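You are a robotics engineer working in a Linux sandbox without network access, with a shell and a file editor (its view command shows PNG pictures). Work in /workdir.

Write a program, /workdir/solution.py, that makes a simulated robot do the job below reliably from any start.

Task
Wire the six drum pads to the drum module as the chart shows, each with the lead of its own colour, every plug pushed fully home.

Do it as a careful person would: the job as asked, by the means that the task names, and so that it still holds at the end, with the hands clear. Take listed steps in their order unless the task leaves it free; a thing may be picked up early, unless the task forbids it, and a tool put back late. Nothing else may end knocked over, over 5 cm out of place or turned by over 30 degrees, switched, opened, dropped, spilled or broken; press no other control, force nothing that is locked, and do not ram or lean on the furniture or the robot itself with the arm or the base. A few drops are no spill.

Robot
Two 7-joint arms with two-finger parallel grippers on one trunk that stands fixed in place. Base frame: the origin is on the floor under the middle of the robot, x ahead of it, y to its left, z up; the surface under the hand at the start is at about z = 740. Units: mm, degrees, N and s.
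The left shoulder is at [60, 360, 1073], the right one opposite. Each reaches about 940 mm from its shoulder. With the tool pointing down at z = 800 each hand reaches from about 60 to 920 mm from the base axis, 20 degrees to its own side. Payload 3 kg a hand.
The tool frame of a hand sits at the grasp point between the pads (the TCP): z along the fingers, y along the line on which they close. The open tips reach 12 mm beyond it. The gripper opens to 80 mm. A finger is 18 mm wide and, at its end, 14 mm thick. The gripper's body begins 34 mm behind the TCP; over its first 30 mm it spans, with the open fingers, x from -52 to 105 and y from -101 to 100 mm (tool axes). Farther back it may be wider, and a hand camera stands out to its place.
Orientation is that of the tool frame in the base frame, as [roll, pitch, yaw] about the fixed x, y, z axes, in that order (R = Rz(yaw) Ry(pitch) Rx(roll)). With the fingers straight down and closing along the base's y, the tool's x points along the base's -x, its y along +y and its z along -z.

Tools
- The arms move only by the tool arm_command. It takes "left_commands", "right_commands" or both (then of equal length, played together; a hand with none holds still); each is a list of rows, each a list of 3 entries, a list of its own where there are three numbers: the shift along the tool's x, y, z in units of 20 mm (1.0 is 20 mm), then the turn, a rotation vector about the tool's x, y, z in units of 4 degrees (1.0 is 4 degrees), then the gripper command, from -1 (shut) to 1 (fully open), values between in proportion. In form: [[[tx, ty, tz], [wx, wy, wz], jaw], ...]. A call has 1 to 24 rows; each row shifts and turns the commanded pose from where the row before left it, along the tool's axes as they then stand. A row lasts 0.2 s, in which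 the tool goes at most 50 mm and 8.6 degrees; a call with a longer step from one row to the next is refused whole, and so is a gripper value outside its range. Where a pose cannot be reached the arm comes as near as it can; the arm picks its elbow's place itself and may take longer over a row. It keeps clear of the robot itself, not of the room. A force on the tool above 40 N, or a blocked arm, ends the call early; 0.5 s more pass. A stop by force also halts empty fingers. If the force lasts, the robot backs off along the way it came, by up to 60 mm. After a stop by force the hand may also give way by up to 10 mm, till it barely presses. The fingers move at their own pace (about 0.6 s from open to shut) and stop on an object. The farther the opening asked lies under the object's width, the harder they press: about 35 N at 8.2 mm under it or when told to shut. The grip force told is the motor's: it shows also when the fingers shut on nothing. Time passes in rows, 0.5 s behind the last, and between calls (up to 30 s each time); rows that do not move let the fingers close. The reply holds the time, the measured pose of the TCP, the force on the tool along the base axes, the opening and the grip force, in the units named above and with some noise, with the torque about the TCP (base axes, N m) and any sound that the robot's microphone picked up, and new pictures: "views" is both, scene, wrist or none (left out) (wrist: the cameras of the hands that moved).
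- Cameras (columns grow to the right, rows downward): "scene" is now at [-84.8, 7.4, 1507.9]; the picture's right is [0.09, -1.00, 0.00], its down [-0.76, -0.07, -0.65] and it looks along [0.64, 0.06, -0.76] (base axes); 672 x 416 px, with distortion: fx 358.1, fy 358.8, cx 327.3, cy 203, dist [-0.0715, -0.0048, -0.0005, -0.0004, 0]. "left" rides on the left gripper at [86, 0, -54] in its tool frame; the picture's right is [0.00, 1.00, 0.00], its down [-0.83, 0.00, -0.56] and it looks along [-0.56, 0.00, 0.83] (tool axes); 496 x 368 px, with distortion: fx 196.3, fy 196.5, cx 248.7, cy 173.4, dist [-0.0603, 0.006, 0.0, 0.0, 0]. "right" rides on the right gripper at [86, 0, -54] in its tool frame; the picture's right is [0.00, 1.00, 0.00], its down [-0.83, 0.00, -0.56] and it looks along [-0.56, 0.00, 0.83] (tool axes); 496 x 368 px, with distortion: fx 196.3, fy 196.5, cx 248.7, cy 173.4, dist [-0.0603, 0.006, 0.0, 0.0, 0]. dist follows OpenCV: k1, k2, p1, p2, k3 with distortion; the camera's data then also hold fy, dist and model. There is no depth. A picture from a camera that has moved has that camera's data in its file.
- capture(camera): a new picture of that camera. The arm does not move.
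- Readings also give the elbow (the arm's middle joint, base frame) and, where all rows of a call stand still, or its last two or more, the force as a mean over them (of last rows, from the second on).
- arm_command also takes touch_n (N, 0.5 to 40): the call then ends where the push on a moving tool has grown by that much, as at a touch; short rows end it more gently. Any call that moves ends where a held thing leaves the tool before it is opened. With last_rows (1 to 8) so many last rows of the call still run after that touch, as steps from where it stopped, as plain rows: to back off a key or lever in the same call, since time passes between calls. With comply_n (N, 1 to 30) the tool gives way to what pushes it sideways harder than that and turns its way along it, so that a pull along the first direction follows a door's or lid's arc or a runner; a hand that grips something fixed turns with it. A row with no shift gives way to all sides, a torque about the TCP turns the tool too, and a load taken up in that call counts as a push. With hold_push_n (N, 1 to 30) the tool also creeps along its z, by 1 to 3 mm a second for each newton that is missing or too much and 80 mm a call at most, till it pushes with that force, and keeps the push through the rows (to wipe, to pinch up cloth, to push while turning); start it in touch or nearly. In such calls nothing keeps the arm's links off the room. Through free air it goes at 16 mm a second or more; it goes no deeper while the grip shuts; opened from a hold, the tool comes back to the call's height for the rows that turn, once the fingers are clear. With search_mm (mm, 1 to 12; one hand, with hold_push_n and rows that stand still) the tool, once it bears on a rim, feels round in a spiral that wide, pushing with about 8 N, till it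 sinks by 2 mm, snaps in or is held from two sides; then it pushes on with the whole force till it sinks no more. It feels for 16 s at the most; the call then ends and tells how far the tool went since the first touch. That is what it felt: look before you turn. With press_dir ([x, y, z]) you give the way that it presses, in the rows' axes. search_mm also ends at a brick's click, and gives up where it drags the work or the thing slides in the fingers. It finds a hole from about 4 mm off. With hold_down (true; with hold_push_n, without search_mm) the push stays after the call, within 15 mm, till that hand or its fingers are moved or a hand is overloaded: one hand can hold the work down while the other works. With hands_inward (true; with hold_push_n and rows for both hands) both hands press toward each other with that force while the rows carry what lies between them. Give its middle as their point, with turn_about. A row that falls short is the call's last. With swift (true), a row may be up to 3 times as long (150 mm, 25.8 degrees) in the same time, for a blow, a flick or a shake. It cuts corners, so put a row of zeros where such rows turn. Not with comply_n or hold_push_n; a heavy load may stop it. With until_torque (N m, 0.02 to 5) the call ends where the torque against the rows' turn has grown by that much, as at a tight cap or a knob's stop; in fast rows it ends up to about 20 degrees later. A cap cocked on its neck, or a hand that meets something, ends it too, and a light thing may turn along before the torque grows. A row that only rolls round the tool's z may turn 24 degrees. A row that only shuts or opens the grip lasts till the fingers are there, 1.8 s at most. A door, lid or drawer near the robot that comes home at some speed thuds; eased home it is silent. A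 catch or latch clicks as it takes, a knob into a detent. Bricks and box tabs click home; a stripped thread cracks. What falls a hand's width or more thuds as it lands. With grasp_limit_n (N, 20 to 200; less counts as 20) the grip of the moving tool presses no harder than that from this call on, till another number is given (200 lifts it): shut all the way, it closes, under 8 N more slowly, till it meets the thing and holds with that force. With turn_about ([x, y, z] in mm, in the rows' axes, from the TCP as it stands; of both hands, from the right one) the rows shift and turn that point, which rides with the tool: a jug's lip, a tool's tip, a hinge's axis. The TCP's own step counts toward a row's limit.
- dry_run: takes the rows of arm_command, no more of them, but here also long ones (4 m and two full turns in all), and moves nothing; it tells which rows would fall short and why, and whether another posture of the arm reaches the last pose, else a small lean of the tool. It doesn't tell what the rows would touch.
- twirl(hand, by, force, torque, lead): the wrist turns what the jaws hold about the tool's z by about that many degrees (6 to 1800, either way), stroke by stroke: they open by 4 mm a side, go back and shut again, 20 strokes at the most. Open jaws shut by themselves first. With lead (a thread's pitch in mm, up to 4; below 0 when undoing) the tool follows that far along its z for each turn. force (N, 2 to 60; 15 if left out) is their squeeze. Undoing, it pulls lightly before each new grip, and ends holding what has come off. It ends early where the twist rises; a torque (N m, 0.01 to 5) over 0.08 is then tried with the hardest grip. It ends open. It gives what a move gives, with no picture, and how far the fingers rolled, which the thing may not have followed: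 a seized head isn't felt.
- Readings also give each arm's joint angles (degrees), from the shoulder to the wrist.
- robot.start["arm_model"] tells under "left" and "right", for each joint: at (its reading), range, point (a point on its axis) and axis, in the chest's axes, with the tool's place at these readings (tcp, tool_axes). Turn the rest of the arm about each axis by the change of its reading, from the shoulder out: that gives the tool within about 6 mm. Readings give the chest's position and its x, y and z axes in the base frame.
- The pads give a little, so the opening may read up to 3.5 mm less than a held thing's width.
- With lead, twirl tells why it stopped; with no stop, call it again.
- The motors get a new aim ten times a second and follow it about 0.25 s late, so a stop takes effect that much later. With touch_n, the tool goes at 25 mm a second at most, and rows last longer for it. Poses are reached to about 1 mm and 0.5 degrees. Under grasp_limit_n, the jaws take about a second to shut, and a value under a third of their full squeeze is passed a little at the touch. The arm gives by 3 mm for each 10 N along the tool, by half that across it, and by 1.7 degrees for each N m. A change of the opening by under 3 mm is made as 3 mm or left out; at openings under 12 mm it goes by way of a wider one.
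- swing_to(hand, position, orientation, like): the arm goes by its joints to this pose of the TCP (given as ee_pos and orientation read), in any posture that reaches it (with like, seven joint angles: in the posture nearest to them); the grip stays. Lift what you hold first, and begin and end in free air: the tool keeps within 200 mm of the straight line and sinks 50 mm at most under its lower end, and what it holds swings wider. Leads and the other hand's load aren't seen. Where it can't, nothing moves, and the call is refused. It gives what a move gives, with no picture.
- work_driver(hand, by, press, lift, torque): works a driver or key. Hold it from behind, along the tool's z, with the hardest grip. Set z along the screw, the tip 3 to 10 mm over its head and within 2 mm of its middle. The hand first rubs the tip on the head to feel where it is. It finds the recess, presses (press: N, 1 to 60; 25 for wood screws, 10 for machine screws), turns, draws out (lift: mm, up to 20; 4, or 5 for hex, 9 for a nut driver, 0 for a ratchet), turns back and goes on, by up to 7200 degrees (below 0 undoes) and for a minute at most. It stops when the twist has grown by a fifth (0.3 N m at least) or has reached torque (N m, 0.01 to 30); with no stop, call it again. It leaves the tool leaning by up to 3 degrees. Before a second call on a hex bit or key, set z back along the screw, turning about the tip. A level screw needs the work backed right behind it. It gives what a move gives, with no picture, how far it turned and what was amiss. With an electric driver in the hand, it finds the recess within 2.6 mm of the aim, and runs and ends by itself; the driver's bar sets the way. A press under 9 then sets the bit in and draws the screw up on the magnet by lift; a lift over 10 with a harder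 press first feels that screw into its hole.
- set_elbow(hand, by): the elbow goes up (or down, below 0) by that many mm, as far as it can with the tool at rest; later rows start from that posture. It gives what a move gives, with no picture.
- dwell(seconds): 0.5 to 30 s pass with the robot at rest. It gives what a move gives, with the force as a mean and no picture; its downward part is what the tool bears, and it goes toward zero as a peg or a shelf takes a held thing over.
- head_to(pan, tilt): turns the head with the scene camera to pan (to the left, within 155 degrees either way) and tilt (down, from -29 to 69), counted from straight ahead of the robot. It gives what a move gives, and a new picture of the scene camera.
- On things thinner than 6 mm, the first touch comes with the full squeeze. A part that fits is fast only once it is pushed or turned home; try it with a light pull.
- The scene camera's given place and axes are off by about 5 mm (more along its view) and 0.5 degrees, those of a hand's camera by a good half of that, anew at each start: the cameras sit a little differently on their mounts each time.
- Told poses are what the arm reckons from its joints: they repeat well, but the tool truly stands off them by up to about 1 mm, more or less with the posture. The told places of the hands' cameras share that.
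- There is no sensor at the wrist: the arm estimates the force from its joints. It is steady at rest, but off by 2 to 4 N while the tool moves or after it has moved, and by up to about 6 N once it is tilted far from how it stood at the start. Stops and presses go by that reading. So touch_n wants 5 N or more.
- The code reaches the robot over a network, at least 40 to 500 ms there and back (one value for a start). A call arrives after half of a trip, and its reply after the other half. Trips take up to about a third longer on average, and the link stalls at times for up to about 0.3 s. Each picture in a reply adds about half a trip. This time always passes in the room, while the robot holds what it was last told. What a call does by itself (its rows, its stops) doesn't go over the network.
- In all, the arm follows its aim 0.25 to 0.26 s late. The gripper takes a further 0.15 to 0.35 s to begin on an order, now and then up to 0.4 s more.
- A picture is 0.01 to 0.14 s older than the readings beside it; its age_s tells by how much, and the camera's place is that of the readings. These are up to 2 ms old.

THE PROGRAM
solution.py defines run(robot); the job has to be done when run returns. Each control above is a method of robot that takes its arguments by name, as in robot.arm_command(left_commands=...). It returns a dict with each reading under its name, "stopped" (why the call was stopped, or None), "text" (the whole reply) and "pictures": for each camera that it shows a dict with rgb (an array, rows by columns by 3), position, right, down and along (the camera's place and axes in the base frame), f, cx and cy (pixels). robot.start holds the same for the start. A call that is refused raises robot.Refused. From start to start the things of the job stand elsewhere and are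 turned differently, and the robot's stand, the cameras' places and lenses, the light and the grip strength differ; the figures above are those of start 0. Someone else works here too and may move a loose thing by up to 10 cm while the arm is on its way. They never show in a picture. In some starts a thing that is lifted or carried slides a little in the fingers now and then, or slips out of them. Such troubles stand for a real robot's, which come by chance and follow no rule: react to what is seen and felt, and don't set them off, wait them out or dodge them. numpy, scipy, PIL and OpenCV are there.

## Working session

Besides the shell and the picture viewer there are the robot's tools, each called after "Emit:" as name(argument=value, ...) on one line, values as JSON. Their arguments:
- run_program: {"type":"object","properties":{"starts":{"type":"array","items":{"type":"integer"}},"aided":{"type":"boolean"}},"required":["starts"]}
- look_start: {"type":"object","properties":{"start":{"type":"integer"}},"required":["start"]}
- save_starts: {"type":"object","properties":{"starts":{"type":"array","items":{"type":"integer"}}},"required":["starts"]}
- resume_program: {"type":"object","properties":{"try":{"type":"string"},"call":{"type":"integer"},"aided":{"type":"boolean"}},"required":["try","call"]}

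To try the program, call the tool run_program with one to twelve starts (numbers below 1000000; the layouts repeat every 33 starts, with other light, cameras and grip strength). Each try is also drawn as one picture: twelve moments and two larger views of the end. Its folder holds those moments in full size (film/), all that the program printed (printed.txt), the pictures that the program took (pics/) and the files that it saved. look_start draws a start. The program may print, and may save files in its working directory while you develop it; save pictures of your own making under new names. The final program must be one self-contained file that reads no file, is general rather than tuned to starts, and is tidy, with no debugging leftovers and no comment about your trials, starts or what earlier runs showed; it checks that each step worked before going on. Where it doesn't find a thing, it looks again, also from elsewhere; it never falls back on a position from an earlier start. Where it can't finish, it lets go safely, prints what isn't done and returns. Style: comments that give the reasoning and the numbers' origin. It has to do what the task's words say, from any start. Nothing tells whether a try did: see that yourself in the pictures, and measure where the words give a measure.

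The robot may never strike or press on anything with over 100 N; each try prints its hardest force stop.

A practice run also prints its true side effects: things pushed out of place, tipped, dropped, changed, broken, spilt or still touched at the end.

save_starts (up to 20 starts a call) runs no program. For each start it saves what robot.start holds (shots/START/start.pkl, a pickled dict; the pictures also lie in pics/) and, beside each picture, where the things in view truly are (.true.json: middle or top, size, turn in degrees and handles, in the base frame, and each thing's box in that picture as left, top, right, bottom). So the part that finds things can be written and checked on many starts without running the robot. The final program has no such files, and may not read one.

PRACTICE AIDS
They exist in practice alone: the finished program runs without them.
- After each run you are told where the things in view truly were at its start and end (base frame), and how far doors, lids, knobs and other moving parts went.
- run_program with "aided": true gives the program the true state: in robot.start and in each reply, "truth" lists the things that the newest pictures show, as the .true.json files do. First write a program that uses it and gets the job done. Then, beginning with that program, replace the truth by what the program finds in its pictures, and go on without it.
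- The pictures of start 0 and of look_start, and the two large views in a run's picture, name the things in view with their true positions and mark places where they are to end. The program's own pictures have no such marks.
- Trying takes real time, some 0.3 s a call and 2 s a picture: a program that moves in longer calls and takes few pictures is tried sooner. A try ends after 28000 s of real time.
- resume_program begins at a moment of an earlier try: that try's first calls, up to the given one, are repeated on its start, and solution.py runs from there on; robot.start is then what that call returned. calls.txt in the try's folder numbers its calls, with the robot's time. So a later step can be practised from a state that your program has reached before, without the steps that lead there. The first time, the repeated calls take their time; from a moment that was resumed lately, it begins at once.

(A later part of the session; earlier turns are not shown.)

```bash
cd /workdir && cat src/d_plugs.py
```

```text
# ---------------------------------------------------------------- plugs and cables

FINGER_ROW = 223                # a hand camera's rows from here on may show its own fingers


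def patch(along, across):
    """Points 1 mm apart over a rectangle in a plug's own axes, mirrored to both sides."""
    a, b = np.meshgrid(np.arange(along[0], along[1] + 0.01), np.arange(across[0], across[1] + 0.01))
    return np.stack([np.tile(a.ravel(), 2), np.concatenate([b.ravel(), -b.ravel()])], 1)


# What a plug looks like from above, as areas in its own axes. The barrel is judged by its
# outer strips, which a mere cable doesn't fill; the black boot and the cable behind it tell
# the rear from the bare pin.
AREAS = {'barrel': patch((-15, 15), (2.5, 6.5)), 'flanks': patch((-15, 15), (7.5, 10.5)),
         'ahead': patch((17, 21), (0.5, 6.5)), 'behind': patch((-21, -17), (0.5, 6.5)),
         'boot': patch((-24, -17), (0.5, 2.5)), 'by boot': patch((-25, -19), (6.0, 8.0)),
         'cable': patch((-37, -28), (0.5, 1.5)), 'by cable': patch((-37, -28), (5.0, 7.0))}
AREA_POINTS = np.vstack(list(AREAS.values()))


def weights(**parts):
    """Weights on AREA_POINTS that sum the named areas' means with the given factors."""
    return np.concatenate([np.full(len(area), parts.get(name.replace(' ', '_'), 0.0) / len(area))
                           for name, area in AREAS.items()])


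BARREL_LOOK = weights(barrel=1.0, flanks=-0.6, ahead=-0.2, behind=-0.2)     # on the lead's colour
CABLE_LOOK = weights(cable=1.0, by_cable=-1.0)                              # likewise
BOOT_LOOK = weights(boot=1.0, by_boot=-0.5, cable=-0.3, by_cable=-0.3, ahead=-0.2)      # on black


class Plug:
    """A plug on the table: the middle of its barrel and the heading of its pin."""

    def __init__(self, colour, middle, heading, score=1.0):
        self.colour, self.middle, self.heading, self.score = colour, np.array(middle, float), wrap(heading), score

    def point(self, along, across=0.0):
        along, across = np.asarray(along, float)[..., None], np.asarray(across, float)[..., None]
        return self.middle + along * unit(self.heading) + across * unit(self.heading + 90)

    def height_at(self, points, margin):
        """How high the plug, widened by margin, stands over the table at these points."""
        along, across = ((points - self.middle) @ unit(self.heading + turned) for turned in (0, 90))
        radius = np.where(np.abs(along) < SHOULDER + margin, BARREL_R, PIN_R + 0.5)
        within = (along > BOOT_END - margin) & (along < TIP + margin) & (np.abs(across) < radius + margin)
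        return within * (BARREL_R + radius)


class TopView:
    """A hand picture unrolled onto the level of the plugs' axes, 1 mm a pixel, rows along
    the base's x and columns along its y."""

    def __init__(self, view, rack, middle, half_depth, half_width, level=BARREL_R):
        self.eye, self.table = view.place, rack.origin[2]
        self.corner = np.array([middle[0] - half_depth, middle[1] - half_width, self.table + level])
        grid = lattice(self.corner, (0, 1, 0), (1, 0, 0), 2 * half_width + 1, 2 * half_depth + 1)
        colours, seen = view.sample(grid)
        self.seen = seen & (view.project(grid)[..., 1] < FINGER_ROW) & (rack.local(grid)[0] > 3)
        # Most of what is seen is table: it gives the white point and, locally, the light.
        grey = np.median(colours[self.seen], axis=0) if self.seen.any() else np.ones(3)
        balanced = np.where(self.seen[..., None], colours / np.maximum(grey, 1.0), 1.0)
        light = cv2.medianBlur(np.uint8(np.clip(100 * balanced.mean(axis=2), 20, 255)), 61) / 100.0
        balanced = balanced / light[..., None]
        self.tint = tints(balanced)
        coloured = np.clip(sum(self.tint.values()), 0, 1)
        least, most = balanced.min(axis=2), balanced.max(axis=2)
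        # White plastic is at least 5 % brighter than the table and has a shadow beside it.
        self.tint['white'] = np.float32((ramp(least, 1.0, 1.17) - 0.4 * ramp(most, 1.0, 0.75)) * (1 - coloured))
        self.black = np.float32(ramp(most, 0.62, 0.32))
        ridge = cv2.morphologyEx(cv2.GaussianBlur(least, (0, 0), 0.8), cv2.MORPH_TOPHAT, np.ones((9, 9)))
        self.white_cable = np.float32(ramp(ridge, 0.08, 0.16) * ramp(least, 1.0, 1.08) * ramp(coloured, 0.4, 0.1))
        self.cable = np.float32(np.maximum(ramp(coloured, 0.3, 0.7), self.white_cable))

    def index(self, points):
        """Row and column at which points of any height show."""
        sight = np.asarray(points) - self.eye
        on_level = self.eye + sight * (self.corner[2] - self.eye[2]) / sight[..., 2:]
        return np.moveaxis((on_level - self.corner)[..., :2], -1, 0)

    def read(self, image, points, outside=0.0):
        return ndimage.map_coordinates(image, self.index(points), order=1, cval=outside)

    def likeness(self, plug):
        """0 to about 1. Barrel, boot and cable multiply, so no one of them passes alone."""
        points = plug.point(*AREA_POINTS.T)
        tint, black = self.read(self.tint[plug.colour], points), self.read(self.black, points)
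        return float(max(BARREL_LOOK @ tint, 0) * (0.45 + 0.6 * BOOT_LOOK @ black) * (0.75 + 0.3 * CABLE_LOOK @ tint))

    def refine(self, plug):
        """The best-fitting plug near this one, by ever finer steps."""
        best = Plug(plug.colour, plug.middle, plug.heading, self.likeness(plug))
        for step in (1.6, 0.8, 0.4, 0.2):
            for _ in range(6):
                trials = [Plug(best.colour, best.point(a * step, b * step), best.heading + 3 * c * step)
                          for a, b, c in np.vstack([np.eye(3), -np.eye(3)])]
                for trial in trials:
                    trial.score = self.likeness(trial)
                top = max(trials, key=lambda trial: trial.score)
                if top.score <= best.score:
                    break
                best = top
        return best

    def covering(self, plug, start, end):
        """How many square millimetres of cable lie over this stretch of the plug's axis. One
        that crosses it makes 25 or more."""
        points = plug.point(*patch((start, end), (0.5, 2.5)).T)
        over = sum(self.read(self.tint[name], points).sum() for name in HUES if name != plug.colour)
        # Its own colour doesn't show on the barrel, nor white on the pin: they show to both sides.
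        sides = plug.point(*patch((start, end), (9.5, 14.5)).T)
        for image in (self.white_cable, self.tint[plug.colour] * (plug.colour != 'white')):
            over += self.read(image, sides).reshape(2, -1).sum(axis=1).min()
        return over

    def lead(self, colour):
        """Where cable of this colour shows."""
        return self.white_cable if colour == 'white' else self.tint[colour]

    def follow(self, plug, length):
        """Points 8 mm apart along a plug's cable, with the way gone and its heading there. Looking
        20 mm ahead bridges the cables that cross it; where one hides it, the way goes straight on."""
        point, heading = plug.point(BOOT_END), plug.heading + 180
        ahead = np.arange(4, 21, 4)[:, None]
        for way in range(8, length, 8):
            looks = {bend: self.read(self.lead(plug.colour), point + ahead * unit(heading + bend)).mean() - abs(bend) / 300
                     for bend in range(-40, 41, 8)}
            bend = max(looks, key=looks.get)
            heading += bend * (looks[bend] > 0.1)
            point = point + 8 * unit(heading)
            if looks[bend] > 0.1:
                yield way, point, heading

    def edge_crossings(self, colour, rack):
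        """Where this colour's cable runs over the table's front edge."""
        line = rack.point(TABLE_DEPTH - 15, np.arange(-500, 501, 2), CABLE_R)
        strength = self.read(self.lead(colour), line)
        runs, count = ndimage.label(strength > 0.4)
        return [line[runs == run + 1].mean(axis=0) for run in range(count)]

    def plugs(self, least):
        """All plugs in view with at least this likeness, the surest first. A coarse search over
        headings at 2 mm a pixel gives the candidates."""
        def halve(image):
            return cv2.GaussianBlur(image, (0, 0), 0.8)[::2, ::2].copy()

        black, tint = halve(self.black), {name: halve(self.tint[name]) for name in COLOURS}
        scores = {name: [] for name in COLOURS}
        headings = np.arange(0, 360, 10)
        for heading in headings:
            cells = tuple(np.rint(Plug(None, (0, 0, 0), heading).point(*AREA_POINTS.T)[:, :2].T / 2).astype(int) + 20)
            kernels = np.zeros((2, 41, 41), np.float32)
            np.add.at(kernels[0], cells, BARREL_LOOK + 0.2 * CABLE_LOOK)
            np.add.at(kernels[1], cells, 0.4 * BOOT_LOOK)
            boot = cv2.filter2D(black, -1, kernels[1], borderType=cv2.BORDER_CONSTANT)
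            for name in COLOURS:
                scores[name].append(boot + cv2.filter2D(tint[name], -1, kernels[0], borderType=cv2.BORDER_CONSTANT))
        found = []
        for name in COLOURS:
            stack = np.array(scores[name])
            top = stack.max(axis=0)
            peaks = np.argwhere((top == ndimage.maximum_filter(top, 7)) & (top > 0.45))
            for r, c in sorted(peaks, key=lambda peak: -top[tuple(peak)])[:6]:
                found.append(self.refine(Plug(name, self.corner + (2 * r, 2 * c, 0), headings[stack[:, r, c].argmax()])))
        kept = []
        for plug in sorted(found, key=lambda plug: -plug.score):
            # No two plugs share a barrel or a boot.
            if plug.score > least and all(np.linalg.norm(plug.point([0, -20]) - other.point([0, -20]), axis=1).min() > 8
                                          for other in kept):
                kept.append(plug)
        return kept
```

```bash
cd /workdir && cat src/e_arm.py src/f_grips.py
```

```text
# ---------------------------------------------------------------- arms

# A finger as its camera sees it, in the tool's axes with y counted from the pad's face: the black
# pad's front and top, and the white slope above it. Each keeps 2 mm within the part's outline.
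PAD_FRONT = np.array([(9, y, z) for y in range(2, 7) for z in range(-5, 7)])
PAD_TOP = np.array([(x, y, -5.5) for y in range(2, 7) for x in range(-4, 9)])
SLOPE = np.array([(x, 11 + 0.75 * up, -7 - up) for up in range(14) for x in range(9)])


class Setback(Exception):
    """A step didn't work out. The hand is freed and the plug is looked for anew."""


def tool_axes(yaw, lean):
    """Fingers down, closing across the heading yaw and leant so that they point ahead along
    it. The camera then sits behind the fingers and looks ahead."""
    return turn('z', yaw) @ turn('y', -lean) @ np.diag([-1.0, 1.0, -1.0])


class Arm:
    """One arm, with what it has learnt about its own camera and about the rack. Each arm
    keeps its own rack, as each reckons its place about a millimetre wrong in its own way."""

    def __init__(self, robot, side):
        self.robot, self.side, self.sign = robot, side, 1 if side == 'left' else -1
        model = robot.start['arm_model'][side]
        self.shoulder, self.wrist_range = np.array(model['point'][0]), model['range'][6]
        self.opening, self.yaw, self.sounds = 80.0, 0.0, ''
        self.rack, self.mount, self.touches = None, np.zeros(6), []
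        self.read(robot.start)

    def read(self, reply):
        self.place = np.array(reply[self.side + '_ee_pos'], float)
        self.axes = Rotation.from_euler('xyz', reply[self.side + '_orientation'], degrees=True).as_matrix()
        self.force = np.array(reply[self.side + '_wrist_force'], float)
        self.gap, self.joints = reply[self.side + '_finger_gap'], reply[self.side + '_joint angles']
        self.sounds += str(reply.get('heard') or '')
        # The yaw is kept unwrapped, so that the wrist always unwinds the way it came.
        self.yaw += wrap(np.degrees(np.arctan2(-self.axes[0, 1], self.axes[1, 1])) - self.yaw)
        self.lean = np.degrees(np.arctan2(self.axes[:, 2] @ unit(self.yaw), -self.axes[2, 2]))
        return reply.get('stopped')

    def wrist_angle(self, yaw, place):
        """With the fingers down, the last joint reads the yaw less the arm's own bearing."""
        return self.sign * (yaw - np.degrees(np.arctan2(place[1] - self.shoulder[1], place[0] - self.shoulder[0])))

    def wrist_yaw(self, yaw, place):
        """The winding of this yaw that the last joint can reach at place, or None."""
        low, high = self.wrist_range
        for wound in sorted(wrap(yaw) + np.array([-360, 0, 360]), key=abs):
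            if low + 12 < self.wrist_angle(wound, place) < high - 12:
                return float(wound)
        return None

    def reaches(self, place):
        """With the fingers down near the table, the arm works from 200 to 790 mm off its shoulder."""
        return np.abs(np.linalg.norm((place - self.shoulder)[..., :2], axis=-1) - 495) < 295

    def table(self):
        """The table's height as this arm reckons it: by touch, and by the rings to begin with."""
        return float(np.median(self.touches[-5:] + [self.rack.origin[2]]))

    def holds(self):
        return self.gap > self.opening + 2.5

    def row(self, shift=(0, 0, 0), rotation=(0, 0, 0)):
        return [[float(s) / 20 for s in shift], [float(r) / 4 for r in rotation], self.opening / 40 - 1]

    def send(self, rows, **options):
        """Plays the rows; returns why they were stopped, or None."""
        for first in range(0, len(rows), 24):
            stopped = self.read(self.robot.arm_command(**{self.side + '_commands': rows[first:first + 24]}, **options))
            if stopped:
                return stopped
        return None

    def is_at(self, place, yaw, lean, within):
        return np.linalg.norm(self.place - place) < within and max(abs(self.yaw - yaw), abs(self.lean - lean)) < within

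    def move(self, place, yaw=None, lean=None, pace=45.0, **options):
        """Goes straight to a pose in free air, by pace mm a row. A change of lean swings the
        whole forearm, so it is made more slowly than one of yaw."""
        yaw, lean = self.yaw if yaw is None else yaw, self.lean if lean is None else lean
        way = np.asarray(place, float) - self.place
        count = int(max(np.linalg.norm(way) / pace, np.hypot(yaw - self.yaw, 2.5 * (lean - self.lean)) / 7.5)) + 1
        rows, axes = [], self.axes
        for part in np.arange(1, count + 1) / count:
            ahead = tool_axes(self.yaw + part * (yaw - self.yaw), self.lean + part * (lean - self.lean))
            rows.append(self.row(axes.T @ way / count, Rotation.from_matrix(axes.T @ ahead).as_rotvec(degrees=True)))
            axes = ahead
        self.yaw = yaw if abs(yaw - self.yaw) < 170 else (yaw + self.yaw) / 2
        stopped = self.send(rows + [self.row()], **options)
        if not stopped and not self.is_at(place, yaw, lean, 3):
            stopped = self.send([self.row()] * 3)
        if stopped or not self.is_at(place, yaw, lean, 8):
            raise Setback(stopped or 'the arm fell short')

    def settle(self, place, yaw, lean, pace=45.0):
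        """A move, repeated while more than the arm's own scatter is left over."""
        for _ in range(3):
            self.move(place, yaw, lean, pace)
            if self.is_at(place, yaw, lean, 0.6):
                return

    def swing(self, place, lean):
        """To a pose high in free air, there with the elbow up and the wrist unwound: over many
        turns of the hand the elbow creeps aside, and the wrist's range goes with it."""
        try:
            self.move(place, 0, lean)
            if abs(self.joints[2]) < 15 and abs(self.joints[4]) < 35:
                return
        except Setback:
            self.rise(150)
        bearing = self.wrist_angle(0, place)
        self.yaw = 0.0
        try:
            stopped = self.read(self.robot.swing_to(
                hand=self.side, position=[float(p) for p in place], like=[bearing, 5, 0, 125, 0, 50 - lean, bearing],
                orientation=Rotation.from_matrix(tool_axes(0, lean)).as_euler('xyz', degrees=True).tolist()))
        except self.robot.Refused as refusal:
            stopped = self.send([self.row()]) or str(refusal)
        if stopped:
            raise Setback(stopped)
        say('swung', self.joints, self.place - place)

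    def slide(self, way, steps, **options):
        """Steps along a direction from the pose last ordered, as is needed in contact."""
        return self.send([self.row(self.axes.T @ way * step) for step in steps], **options)

    def feel(self, way, expected, beyond=7.0):
        """Goes along way till a touch that is expected so far off, the last part at 5 mm/s.
        It aims well beyond, as the arm gives 3 mm for 10 N. True at a touch."""
        fast = max(expected - 6, 0)
        count = int(np.ceil(fast / 4))
        steps = [fast / max(count, 1)] * count + [1.0] * int(np.ceil(expected - fast + beyond))
        return bool(self.slide(way, steps, touch_n=5.5))

    def press(self, way, push, rows, **options):
        return self.send(rows, hold_push_n=push, press_dir=(self.axes.T @ way).tolist(), **options)

    def rise(self, height, pace=30.0, **options):
        """Straight up to this height over the table, unless already there."""
        lift = TABLE + height - self.place[2]
        if lift > 2:
            count = int(lift / pace) + 1
            return self.slide(UP, [lift / count] * count, **options)
        return None

    def jaws(self, opening):
        self.opening = opening
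        self.send([self.row()])

    def look(self):
        reply = self.robot.capture(camera=self.side)
        self.sounds += str(reply.get('heard') or '')
        return View(reply['pictures'][self.side], self.mount)

    def snagged_finger(self):
        """The side, along the tool's y, of a finger that shows a lead's colour; else 0. The
        camera's place is known to a few millimetres only, so the cleanest fit counts."""
        view = self.look()

        def stain(side, shift):
            front, top, slope = (view.sample([self.place + (part + shift + (0, self.gap / 2, 0)) * (1, side, 1) @ self.axes.T])[0][0]
                                 for part in (PAD_FRONT, PAD_TOP, SLOPE))
            white = np.maximum(np.percentile(slope, 80, axis=0), 1)
            return max(np.mean(np.ptp(np.vstack([front, top]) / white, axis=1) > 0.15),
                       np.mean(np.ptp(slope / white, axis=1) > 0.2), np.mean((front / white).min(axis=1) > 0.65))

        for side in (1, -1):
            if min(stain(side, (0, y, z)) for y in (0, -1.5, 1.5) for z in range(-4, 5, 2)) > 0.03:
                return side
        return 0


# ---------------------------------------------------------------- ways to take a plug

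FINGER_END, FINGER_HALF_WIDTH, FINGER_THICKNESS = 12.6, 9.0, 15.0
# The hand's underside in its own axes, as strips of (x from, x to, half of y, z). The task
# gives its outline; the steps in it were found by touch.
UNDERSIDE = np.array([(x, y, z)
                      for x0, x1, half, z in ((-14, 14, 101, -34), (-28, 65, 101, -39), (-52, -28, 101, -44), (65, 105, 50, -34))
                      for x in np.linspace(x0, x1, 5) for y in np.linspace(-half, half, 21)])
DEEP, SHALLOW = 0.6, 4.8        # finger ends just off the table, or just over a cable
# Finger ends that rest on pin and boot stand 3.7 mm over the plug's axis.
ENDS_DEPTH = FINGER_END + 3.7


def finger_points(opening, margin=0.0):
    """Points over both fingers' ends, in the tool's axes."""
    x, y = np.meshgrid(np.linspace(-FINGER_HALF_WIDTH - margin, FINGER_HALF_WIDTH + margin, 11),
                       opening / 2 + np.linspace(-margin, FINGER_THICKNESS + margin, 10))
    return np.vstack([np.stack([x.ravel(), side * y.ravel(), np.full(x.size, FINGER_END)], 1) for side in (1, -1)])


def tips_below(lean):
    """How far the fingers' lowest edge lies under the TCP."""
    return FINGER_END * np.cos(np.radians(lean)) + FINGER_HALF_WIDTH * abs(np.sin(np.radians(lean)))


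class Grip:
    """A pose of the hand at a plug, turned by so much against it. 'sides' takes the barrel
    between the pads, and can push it home. 'ends' takes it by its two end faces, above pin
    and boot: that fits close to the rack and over cables, but a finger is then in the way of
    all but the pin's first 9 mm. tips is the fingers' height over the table."""

    def __init__(self, plug, turned, lean, tips=None, along=0.0, across=0.0):
        self.plug, self.turned, self.lean, self.along, self.across = plug, turned, lean, along, across
        self.kind, self.opening = ('ends', 42.0) if turned else ('sides', 24.0)
        self.tips = tips or BARREL_R + ENDS_DEPTH * np.cos(np.radians(lean)) - tips_below(lean)
        self.yaw = plug.heading + turned
        self.axes = tool_axes(self.yaw, lean)
        # The fingers' middle line goes through the chosen point of the plug's axis.
        depth = (self.tips + tips_below(lean) - BARREL_R) / np.cos(np.radians(lean))
        self.place = plug.point(along, across) - depth * self.axes[:, 2]
        self.style = (self.kind, self.tips == DEEP)
        # Held askew, a plug can only be laid down elsewhere.
        self.plugs_in = turned % 90 == 0

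    def clears(self, rack, taken, margin=4.0):
        """Whether hand and fingers keep off the rack and the plugs in the taken sockets."""
        points = self.place + np.vstack([UNDERSIDE, finger_points(self.opening)]) @ self.axes.T
        before, along, height = rack.local(points)
        # The boxes are 60 mm high; a pad's head, 45 mm in radius, reaches 76 mm.
        tops = np.where((before < margin) & (np.abs(along) < PAD_PLACES[0] + 60), 60.0, -10.0)
        to_pad = np.hypot(before[:, None] + RIM_BACK, along[:, None] - PAD_PLACES).min(axis=1)
        tops[to_pad < 45 + margin] = 76.0
        for place in taken:
            over = (before < SHOULDER - BOOT_END + margin) & (np.abs(along - place) < BARREL_R + margin)
            tops[over] = np.maximum(tops[over], SOCKET_HEIGHT + BARREL_R)
        return bool((height > tops + 2).all())

    def obstacles(self, top, others):
        """A cost for what the fingers' ends would come down on, plugs or cables, and for a
        cable along the barrel, which the pads would take with it."""
        ends = self.place + finger_points(self.opening, 1.0) @ self.axes.T
        on_plug = sum((other.height_at(ends, 1.0) > self.tips for other in others), np.zeros(len(ends)))
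        ends[:, 2] = top.table + CABLE_R
        on_cable = top.read(top.cable, ends) * (self.plug.height_at(ends, 3.0) == 0)
        cost = 150 * on_plug.mean() + (100 if self.tips == DEEP else 25) * on_cable.mean()
        if self.kind == 'sides':
            flanks = patch((self.along - 10, self.along + 10), (9.5, 11.5))
            return cost + 30 * top.read(top.cable, self.plug.point(*flanks.T) - 3 * UP).mean()
        return cost + min(top.covering(self.plug, BOOT_END - 10, -SHOULDER), 20)


def grips_for(plug):
    """All grips worth trying, each with a cost for its own drawbacks. A lean lifts the hand's
    front over the rack, but brings the wrist near its stretched pose."""
    for lean in (0.0, 8.0, 16.0, 23.0):
        # 4 mm behind the barrel's middle, the fingers stay 11 mm off the rack with the plug home.
        for along in (-4.0, -7.0, 0.0):
            for across in (0.0, -2.5, 2.5):
                for tips in (DEEP, SHALLOW):
                    yield (lean / 6 + 5 * (tips != DEEP) + 0.15 * abs(along + 4) + 0.2 * abs(across),
                           Grip(plug, 0.0, lean, tips, along, across))
        for turned in (90.0, -90.0):
            for askew in (0, -8, 8, -16, 16):
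                for across in (0.0, -3.0, 3.0):
                    yield (2 + (lean / 12) ** 2 + 0.3 * abs(across) + (10 + (askew / 8) ** 2) * (askew != 0),
                           Grip(plug, turned + askew, lean, across=across))
```

```bash
cd /workdir && sed -n 1,340p src/g_job.py
```

```text
# ---------------------------------------------------------------- the job

TRAVEL = 105.0          # TCP height over the table at which fingers and plug pass over the pads
PIN = TIP - SHOULDER
SURE, FAINT = 0.3, 0.12     # likenesses: of a plug in plain view, and of one half hidden by a cable
DROP = 42.0             # TCP height at which a cable is let go
CRAMPED = 125.0         # nearer to the rack than this, the hand fits only some ways round
AWKWARD = 14.0          # a grip's cost from which it is better to shift the plug first
SNAG = 10.0             # a pull that tells of a taut cable, and is too weak to draw a plug
TRIES = 14              # for each socket
PUSH = 20.0             # a plug snaps home at about 15 N and slides in the fingers at about 26 N


def cheapness(option):
    return option[0]


class Job:
    def __init__(self, robot):
        self.robot = robot
        self.arms = [Arm(robot, 'left'), Arm(robot, 'right')]
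        self.busy = None        # the arm that is over the table
        self.rack = None
        self.wanted = {}        # socket place: colour
        self.started = set()    # sockets with a plug in them, home or not
        self.seated = set()
        self.loose = {}         # colour: its plugs on the table, as last seen
        self.tried = {place: [] for place in SOCKET_PLACES}     # what was tried for each socket
        self.tries = dict.fromkeys(SOCKET_PLACES, 0)
        self.readied = None     # the socket whose plug has just been laid more handily
        self.misses = []        # where the fingers have lately failed to get hold of a cable
        self.trouble = None

    # ---- getting to know the place

    def park(self, arm):
        """Out to the arm's own side, clear of the other arm and of the head camera's view."""
        arm.rise(TRAVEL)
        arm.swing(np.array([420, arm.sign * 520, TABLE + 310]), 0)

    def use(self, arm):
        if self.busy not in (None, arm):
            self.park(self.busy)
        self.busy = arm
        if arm.rack is None:
            self.calibrate(arm)

    def read_scene(self):
        """Finds rack, pads and chart. Two pictures from different angles have to agree."""
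        for arm in self.arms:
            self.park(arm)
        readings = []
        for pan, tilt in ((0, 46), (8, 38), (-8, 40), (20, 48), (-20, 48), (0, 30), (0, 58), (35, 42), (-35, 42)):
            view = View(self.robot.head_to(pan=pan, tilt=tilt)['pictures']['scene'])
            pads = find_pads(view)
            inputs = pads and read_chart(view, pads[0])
            if inputs:
                wanted = dict(zip(SOCKET_PLACES, pads[1] + inputs))
                if wanted in readings:
                    self.rack, self.wanted = pads[0], wanted
                    return
                readings.append(wanted)
        raise Setback('the pads and the chart could not be made out')

    def calibrate(self, arm):
        """Fits the rack and the arm's camera mount to the socket rings."""
        rack, sightings, s = self.rack, [], arm.sign
        for before, along, height, yaw, lean in ((75, 130, 130, 0, 12), (45, 260, 105, 0, 12), (55, 70, 105, -40, 12),
                                                 (45, 30, 105, 35, 12), (115, 130, 220, 0, -20)):
            arm.move(rack.point(before, s * along, height), rack.yaw + s * yaw, lean)
            view = arm.look()
            rings = find_rings(view, rack, 8 if sightings else 25)
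            if len(rings) >= 3:
                sightings.append((view, rings))
                rack, arm.mount, miss = fit_rack(sightings, rack, arm.mount)
        if len(sightings) < 4 or miss > 0.8:
            raise Setback('the sockets could not be made out')
        arm.rack = rack
        say(arm.side, 'rack', arm.rack.origin, arm.rack.yaw, arm.mount, miss)

    # ---- finding plugs

    def loose_plugs(self, top, rack, least=SURE):
        """The plugs on the table. Those in their sockets show at the table's level too, and
        so does their boot with the cable behind it, which is like a faint plug in reverse."""
        taken = [top.index(rack.point(before, place, SOCKET_HEIGHT))
                 for place in self.started for before in ((16, 50) if place in self.seated else (16, 26, 36, 50))]
        return [plug for plug in top.plugs(least)
                if rack.local(plug.middle)[0] < TABLE_DEPTH + 5
                and all(np.linalg.norm(top.index(plug.middle) - spot) > 14 for spot in taken)]

    def survey(self, arm, along=150):
        """The table from 300 mm above, some 650 mm of it, about this far to the arm's side."""
        along *= arm.sign
        arm.rise(TRAVEL)
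        arm.swing(arm.rack.point(115, along, 220), -20)
        top = TopView(arm.look(), arm.rack, arm.rack.point(160, along, 0), 170, 360)
        plugs = self.loose_plugs(top, arm.rack)
        for colour in COLOURS:
            missing = sum(self.wanted[place] == colour for place in SOCKET_PLACES if place not in self.started)
            own = [plug for plug in plugs if plug.colour == colour][:missing]
            if own or not missing or self.side_of(colour) == arm.sign:
                self.loose[colour] = own
        return top, plugs

    def search(self, arm, colour):
        """Looks for a missing plug from other places. Returns the last survey and its plugs."""
        for along in (330, 0, 200):
            top, plugs = self.survey(arm, along)
            if self.loose[colour]:
                break
        return top, plugs

    def look_closely(self, arm, plug, yaw):
        """The plug again, from 160 mm above and nearly straight down."""
        place = plug.middle + 35 * unit(yaw)
        place[2] = TABLE + TRAVEL
        arm.rise(TRAVEL)
        arm.move(place, yaw, 0)
        top = TopView(arm.look(), arm.rack, plug.middle, 100, 100)
        plugs = self.loose_plugs(top, arm.rack, FAINT)
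        for seen in plugs:
            if seen.colour == plug.colour and np.linalg.norm(seen.middle - plug.middle) < 15:
                return top, [other for other in plugs if other.score > SURE], seen
        raise Setback(f'the {plug.colour} plug is no longer there')

    def look_at_sockets(self, arm, places):
        """The plugs in these neighbouring sockets, as {place: plug}, from nearly above."""
        rack, along = arm.rack, np.mean(places)
        arm.rise(TRAVEL)
        arm.move(rack.point(-5, along, TRAVEL + 10), rack.yaw, 0)
        top = TopView(arm.look(), rack, rack.point(60, along, 0), 90, int(np.ptp(places) / 2) + 70, SOCKET_HEIGHT - 1.5)
        found = {}
        for place in places:
            trials = [Plug(self.wanted[place], rack.point(0, place, SOCKET_HEIGHT - 1.5) - out * unit(heading), heading)
                      for out in np.arange(SHOULDER, TIP, 1.5) for heading in rack.yaw + np.array([0, -3, 3, -6, 6, -9, 9])]
            plug = top.refine(max(trials, key=top.likeness))
            say('socket', place, 'out %.1f side %.1f heading %.1f score %.2f' % (rack.local(plug.middle)[0] - SHOULDER, rack.local(plug.middle)[1] - place, plug.heading, plug.score))
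            # Its axis has to meet the face at the hole, within the pin's length.
            before = rack.local(plug.middle)[0]
            if plug.score > 0.25 and before < TIP + 1 and abs(rack.local(plug.point(before))[1] - place) < 5:
                found[place] = plug
        return found

    # ---- choosing

    def socket_of(self, colour, places):
        return next(place for place in places if self.wanted[place] == colour)

    def side_of(self, colour):
        """1 if this colour's pad is on the left, else -1."""
        return int(np.sign(self.socket_of(colour, PAD_PLACES)))

    def arm_for(self, place):
        """The arm on the side of the lead's pad, unless only the other reaches the socket."""
        own, other = self.arms[::self.side_of(self.wanted[place])]
        return own if own.reaches(self.rack.point(SHOULDER, place, 0)) else other

    def before(self, plug):
        return self.rack.local(plug.middle)[0]

    def buried_by(self, place):
        """The other leads' loose plugs, each with the likelihood that this socket's cable will
        lie over it. That comes 60 mm straight out and then curves to where it lay before."""
        colour = self.wanted[place]
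        side = self.side_of(colour)
        for plug in self.loose.get(colour, [])[:1]:
            before, along, _ = self.rack.local(plug.point(-110))
            joint = (max(before, 130), side * max(side * along, side * place + 50))
            strand = np.vstack([np.linspace((0, place), (60, place), 7), np.linspace((60, place), joint, 25)])
            for other in sum((plugs for name, plugs in self.loose.items() if name != colour), []):
                yield other, ramp(np.linalg.norm(strand - self.rack.local(other.point(5))[:2], axis=1).min(), 75, 40)

    def next_socket(self, places):
        """Outer sockets go before inner ones, and so pads before inputs: then no plug is carried
        back over a lead that its own cable runs under, which would clasp that lead. But a lead's
        last plug goes first if it is about to fall off the table, or to be buried close to the
        rack, where the hand could hardly get at it."""
        patience = max(TRIES // 2, min(self.tries[place] for place in places))
        places = [place for place in places if self.tries[place] <= patience]
        for place in places:
            if place in self.started or place == self.readied:
                return place

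        def delay(place):
            harm = sum(likelihood * (8 if self.before(plug) < CRAMPED else 2) for plug, likelihood in self.buried_by(place))
            return ((-20 if place in PAD_PLACES else harm) - self.side_of(self.wanted[place]) * place / 110
                    - 2.1 * (self.arm_for(place) is self.busy))

        place = min(places, key=delay)
        at_risk = [plug for plugs in self.loose.values() for plug in plugs if self.before(plug) > TABLE_DEPTH - 30]
        if place in PAD_PLACES:
            at_risk += [plug for plug, likelihood in self.buried_by(place) if likelihood > 0.3 and self.before(plug) < CRAMPED]
        for plug in at_risk:
            if self.socket_of(plug.colour, PAD_PLACES) in self.started and self.socket_of(plug.colour, INPUT_PLACES) in places:
                return self.socket_of(plug.colour, INPUT_PLACES)
        return place

    def fits(self, arm, grip):
        return (arm.wrist_yaw(grip.yaw, grip.place) is not None and arm.reaches(grip.place)
                and grip.clears(arm.rack, self.started))

    def best_grip(self, arm, top, plugs, plug, failures):
        """The cheapest grip that fits, with its cost; styles that failed before cost more. A
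        cable over barrel or pin would be carried along and pinched at the socket."""
        covered = plug.score < SURE or top.covering(plug, -SHOULDER, TIP - 5) > 16
        others = [other for other in plugs if other is not plug and np.linalg.norm(other.middle - plug.middle) < 110]
        best = (np.inf, None)
        for cost, grip in grips_for(plug):
            cost += 25 * covered + 4 * failures.count(grip.style) + 0.003 * abs(wrap(grip.yaw))
            if cost < best[0] and self.fits(arm, grip):
                best = min(best, (cost + grip.obstacles(top, others), grip), key=cheapness)
        return best

    def free_spot(self, arm, top, plugs, plug, behind=0.0):
        """The plug as it should be laid for a better grip: near by and clear of other leads, with
        room for a hand that holds it so far behind the barrel's middle."""
        points = lattice(top.corner, (0, 1, 0), (1, 0, 0), *top.cable.shape[::-1])
        # The plug and the near part of its cable come along.
        staying = plug.height_at(points, 4.0) == 0
        for _, point, _ in top.follow(plug, int(behind) + 60):
            staying &= np.linalg.norm(points - point, axis=-1) > 8
        clutter = np.maximum(top.cable * staying, ~top.seen)
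        for other in plugs:
            if np.linalg.norm(other.middle - plug.middle) > 15:
                clutter = clutter + 2 * (other.height_at(points, 2.0) > 0)
        clutter = cv2.GaussianBlur(np.float32(clutter), (0, 0), 14)
        middles, best = points[::8, ::8].reshape(-1, 3), (np.inf, plug)
        for turned in (0, -25, 25, -50, 50):
            ahead = unit(plug.heading + turned)
            costs = np.linalg.norm(middles - plug.middle, axis=1) / 80 + abs(turned) / 60
            costs += 25 * sum(top.read(clutter, middles + along * ahead, 1.0) for along in (-25, -5, 15, 35))
            for along in (TIP, -behind):
                before, aside, _ = arm.rack.local(middles + along * ahead)
                costs += 100 * ((before < CRAMPED) | (before > TABLE_DEPTH - 50) | (np.abs(aside) > 430))
                costs += 100 * ~arm.reaches(middles + along * ahead)
            if costs.min() < best[0]:
                best = (costs.min(), Plug(plug.colour, middles[costs.argmin()], plug.heading + turned))
        return best[1]

    def cable_grips(self, arm, top, plugs, plug, best_way):
        """Grips on the plug's cable alone, at best so far behind the boot, as (cost, grip, way)."""
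        strangers = sum(top.lead(name) for name in COLOURS if name != plug.colour)
        for way, point, heading in top.follow(plug, 330):
            missed = sum(np.linalg.norm(point - miss) < 25 for miss in self.misses)
            for askew in (0, 180, -35, 35, 145, -145):
                grip = Grip(Plug(plug.colour, point, heading + askew), 0.0, 0.0, DEEP)
                if self.fits(arm, grip) and arm.rack.local(point)[0] < TABLE_DEPTH - 12:
                    between = grip.plug.point(*patch((-12, 12), (0.5, 12.5)).T) - 4 * UP
                    yield (grip.obstacles(top, plugs) + 150 * top.read(strangers, between).mean() + 6 * missed
                           + abs(way - best_way) / 25 + abs(wrap(grip.yaw)) / 120 + (askew % 180 != 0), grip, way)

    def rakes(self, arm, top, plugs, plug):
        """Places for the shut fingers between the rack and a cable that runs along it, as (cost,
        grip, way). They should come down on nothing, and have a clear lane outwards."""
        rack = arm.rack
        for way, point, heading in top.follow(plug, 200):
            before, along, _ = rack.local(point)
            grip = Grip(Plug(plug.colour, point + 17 * rack.inward, rack.yaw), 0.0, 23.0, DEEP)
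            grip.opening = 0.0
            if before < CRAMPED - 20 and abs(unit(heading) @ rack.left) > 0.6 and self.fits(arm, grip):
                lane = grip.plug.point(*np.vstack([patch((-8, 8), (0.5, 20)), patch((-70, -26), (0.5, 16))]).T)
                on_plug = np.mean([other.height_at(lane, 1.0) > 0 for other in plugs + [plug]], axis=1).sum()
                missed = sum(np.linalg.norm(point - miss) < 25 for miss in self.misses)
                yield 6 + 100 * on_plug + 50 * top.read(top.cable, lane).mean() + 6 * missed + abs(way - 50) / 25, grip, way

    # ---- handling

    def close_on(self, arm, grip):
        """Comes down, feeling for the table or the plug, and shuts the fingers. Returns by how
        much the touch came early, or None if there was none."""
        yaw = arm.wrist_yaw(grip.yaw, grip.place)
        arm.opening = grip.opening
        arm.move([*grip.place[:2], TABLE + TRAVEL - 15], yaw, grip.lean)
        arm.settle(grip.place + 18 * UP, yaw, grip.lean, pace=20)
        touched = arm.feel(-UP, arm.place[2] - grip.place[2], 0.0 if grip.tips == SHALLOW else 7.0)
        early = arm.place[2] - grip.place[2]
        say('touch', touched, 'early %.1f' % early, arm.force)
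        # A finger may stand on a cable, or the plug may lie on one; anything higher is in the way.
        if early > 2 * CABLE_R + 1.5 or grip.kind == 'sides' and early + grip.tips > 6:
            raise Setback('the fingers came down on something')
        if touched:
            arm.slide(UP, [DEEP if grip.kind == 'sides' else 0.2])
        if grip.across and grip.kind == 'sides':
            arm.slide(grip.plug.point(0) - grip.plug.point(0, grip.across), [1.0])
        arm.jaws(0.0 if grip.kind == 'sides' else 20.0)
        say('gap', arm.gap)
        return early if touched else None

    def take(self, arm, grip):
        """Grips the plug. Returns the barrel's middle in the tool's axes."""
        early = self.close_on(arm, grip)
        # The pads give by about a millimetre.
        low, high = (12.0, 14.3) if grip.kind == 'sides' else (29.0, 32.5 if grip.plugs_in else 36.0)
        if not low < arm.gap < high:
            raise Setback(f'the fingers closed to {arm.gap:.0f} mm, which is not the barrel')
        if early is not None and grip.tips == DEEP and early + DEEP < 2.2:
            arm.touches.append(arm.rack.origin[2] + early + DEEP)
        middle = arm.axes.T @ (np.array([*grip.plug.middle[:2], arm.table() + BARREL_R]) - arm.place)
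        if early is not None and grip.kind == 'ends':
            # Whatever the plug lies on, it is where the finger ends felt it.
            middle += arm.axes[2] * (ENDS_DEPTH - middle[2]) / arm.axes[2, 2]
        middle[1] = 0.0
        return middle

    def carry(self, arm, place, yaw, lean):
        """Lifts the held plug gently and brings it over place."""
        gap = arm.gap
        stopped = arm.slide(UP, [4, 8]) or arm.rise(TRAVEL, pace=16)
        if not stopped:
            arm.move([*place[:2], arm.place[2]], yaw, lean, pace=25)
        if stopped or abs(arm.gap - gap) > 2.5:
            raise Setback(stopped or 'the plug slipped')

    def start_plug(self, arm, grip, middle, place):
        """Brings the held plug's tip into its socket. Returns how much higher than reckoned
        the hand had to be for that."""
        rack = arm.rack
        yaw, lean = rack.yaw + grip.turned, grip.lean
        if grip.kind == 'ends':
            # A lean only rolls this plug; leaning back eases a wrist near its stop by 25 degrees.
            lean = -14.0 if arm.wrist_angle(yaw, rack.socket(place)) > 95 else 0.0
        at_face = rack.point(TIP, place, SOCKET_HEIGHT + arm.table() - rack.origin[2]) - tool_axes(yaw, lean) @ middle
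        self.carry(arm, at_face - 14 * rack.inward, yaw, lean)
        # Under 12 N the round tip finds the hole from 3 mm off. If the plug has shifted in the
        # fingers, it is mostly by tipping, so the further tries go up and down first.
        for aside, up in ((0, 0), (0, 4), (0, -4), (4, 0), (-4, 0), (0, 8), (0, -8), (0, 12)):
            arm.settle(at_face - 6 * rack.inward + aside * rack.left + up * UP, yaw, lean, pace=14)
            gap = arm.gap
            arm.slide(rack.inward, [1.5] * 14, touch_n=12)
            say('fed', arm.place - at_face, arm.force)
            if arm.gap < gap - 2.5:
                self.started.add(place)
                raise Setback('the plug slipped at the socket')
            depth = (arm.place - at_face) @ rack.inward
            if depth > 5:
                self.started.add(place)
                return up
```

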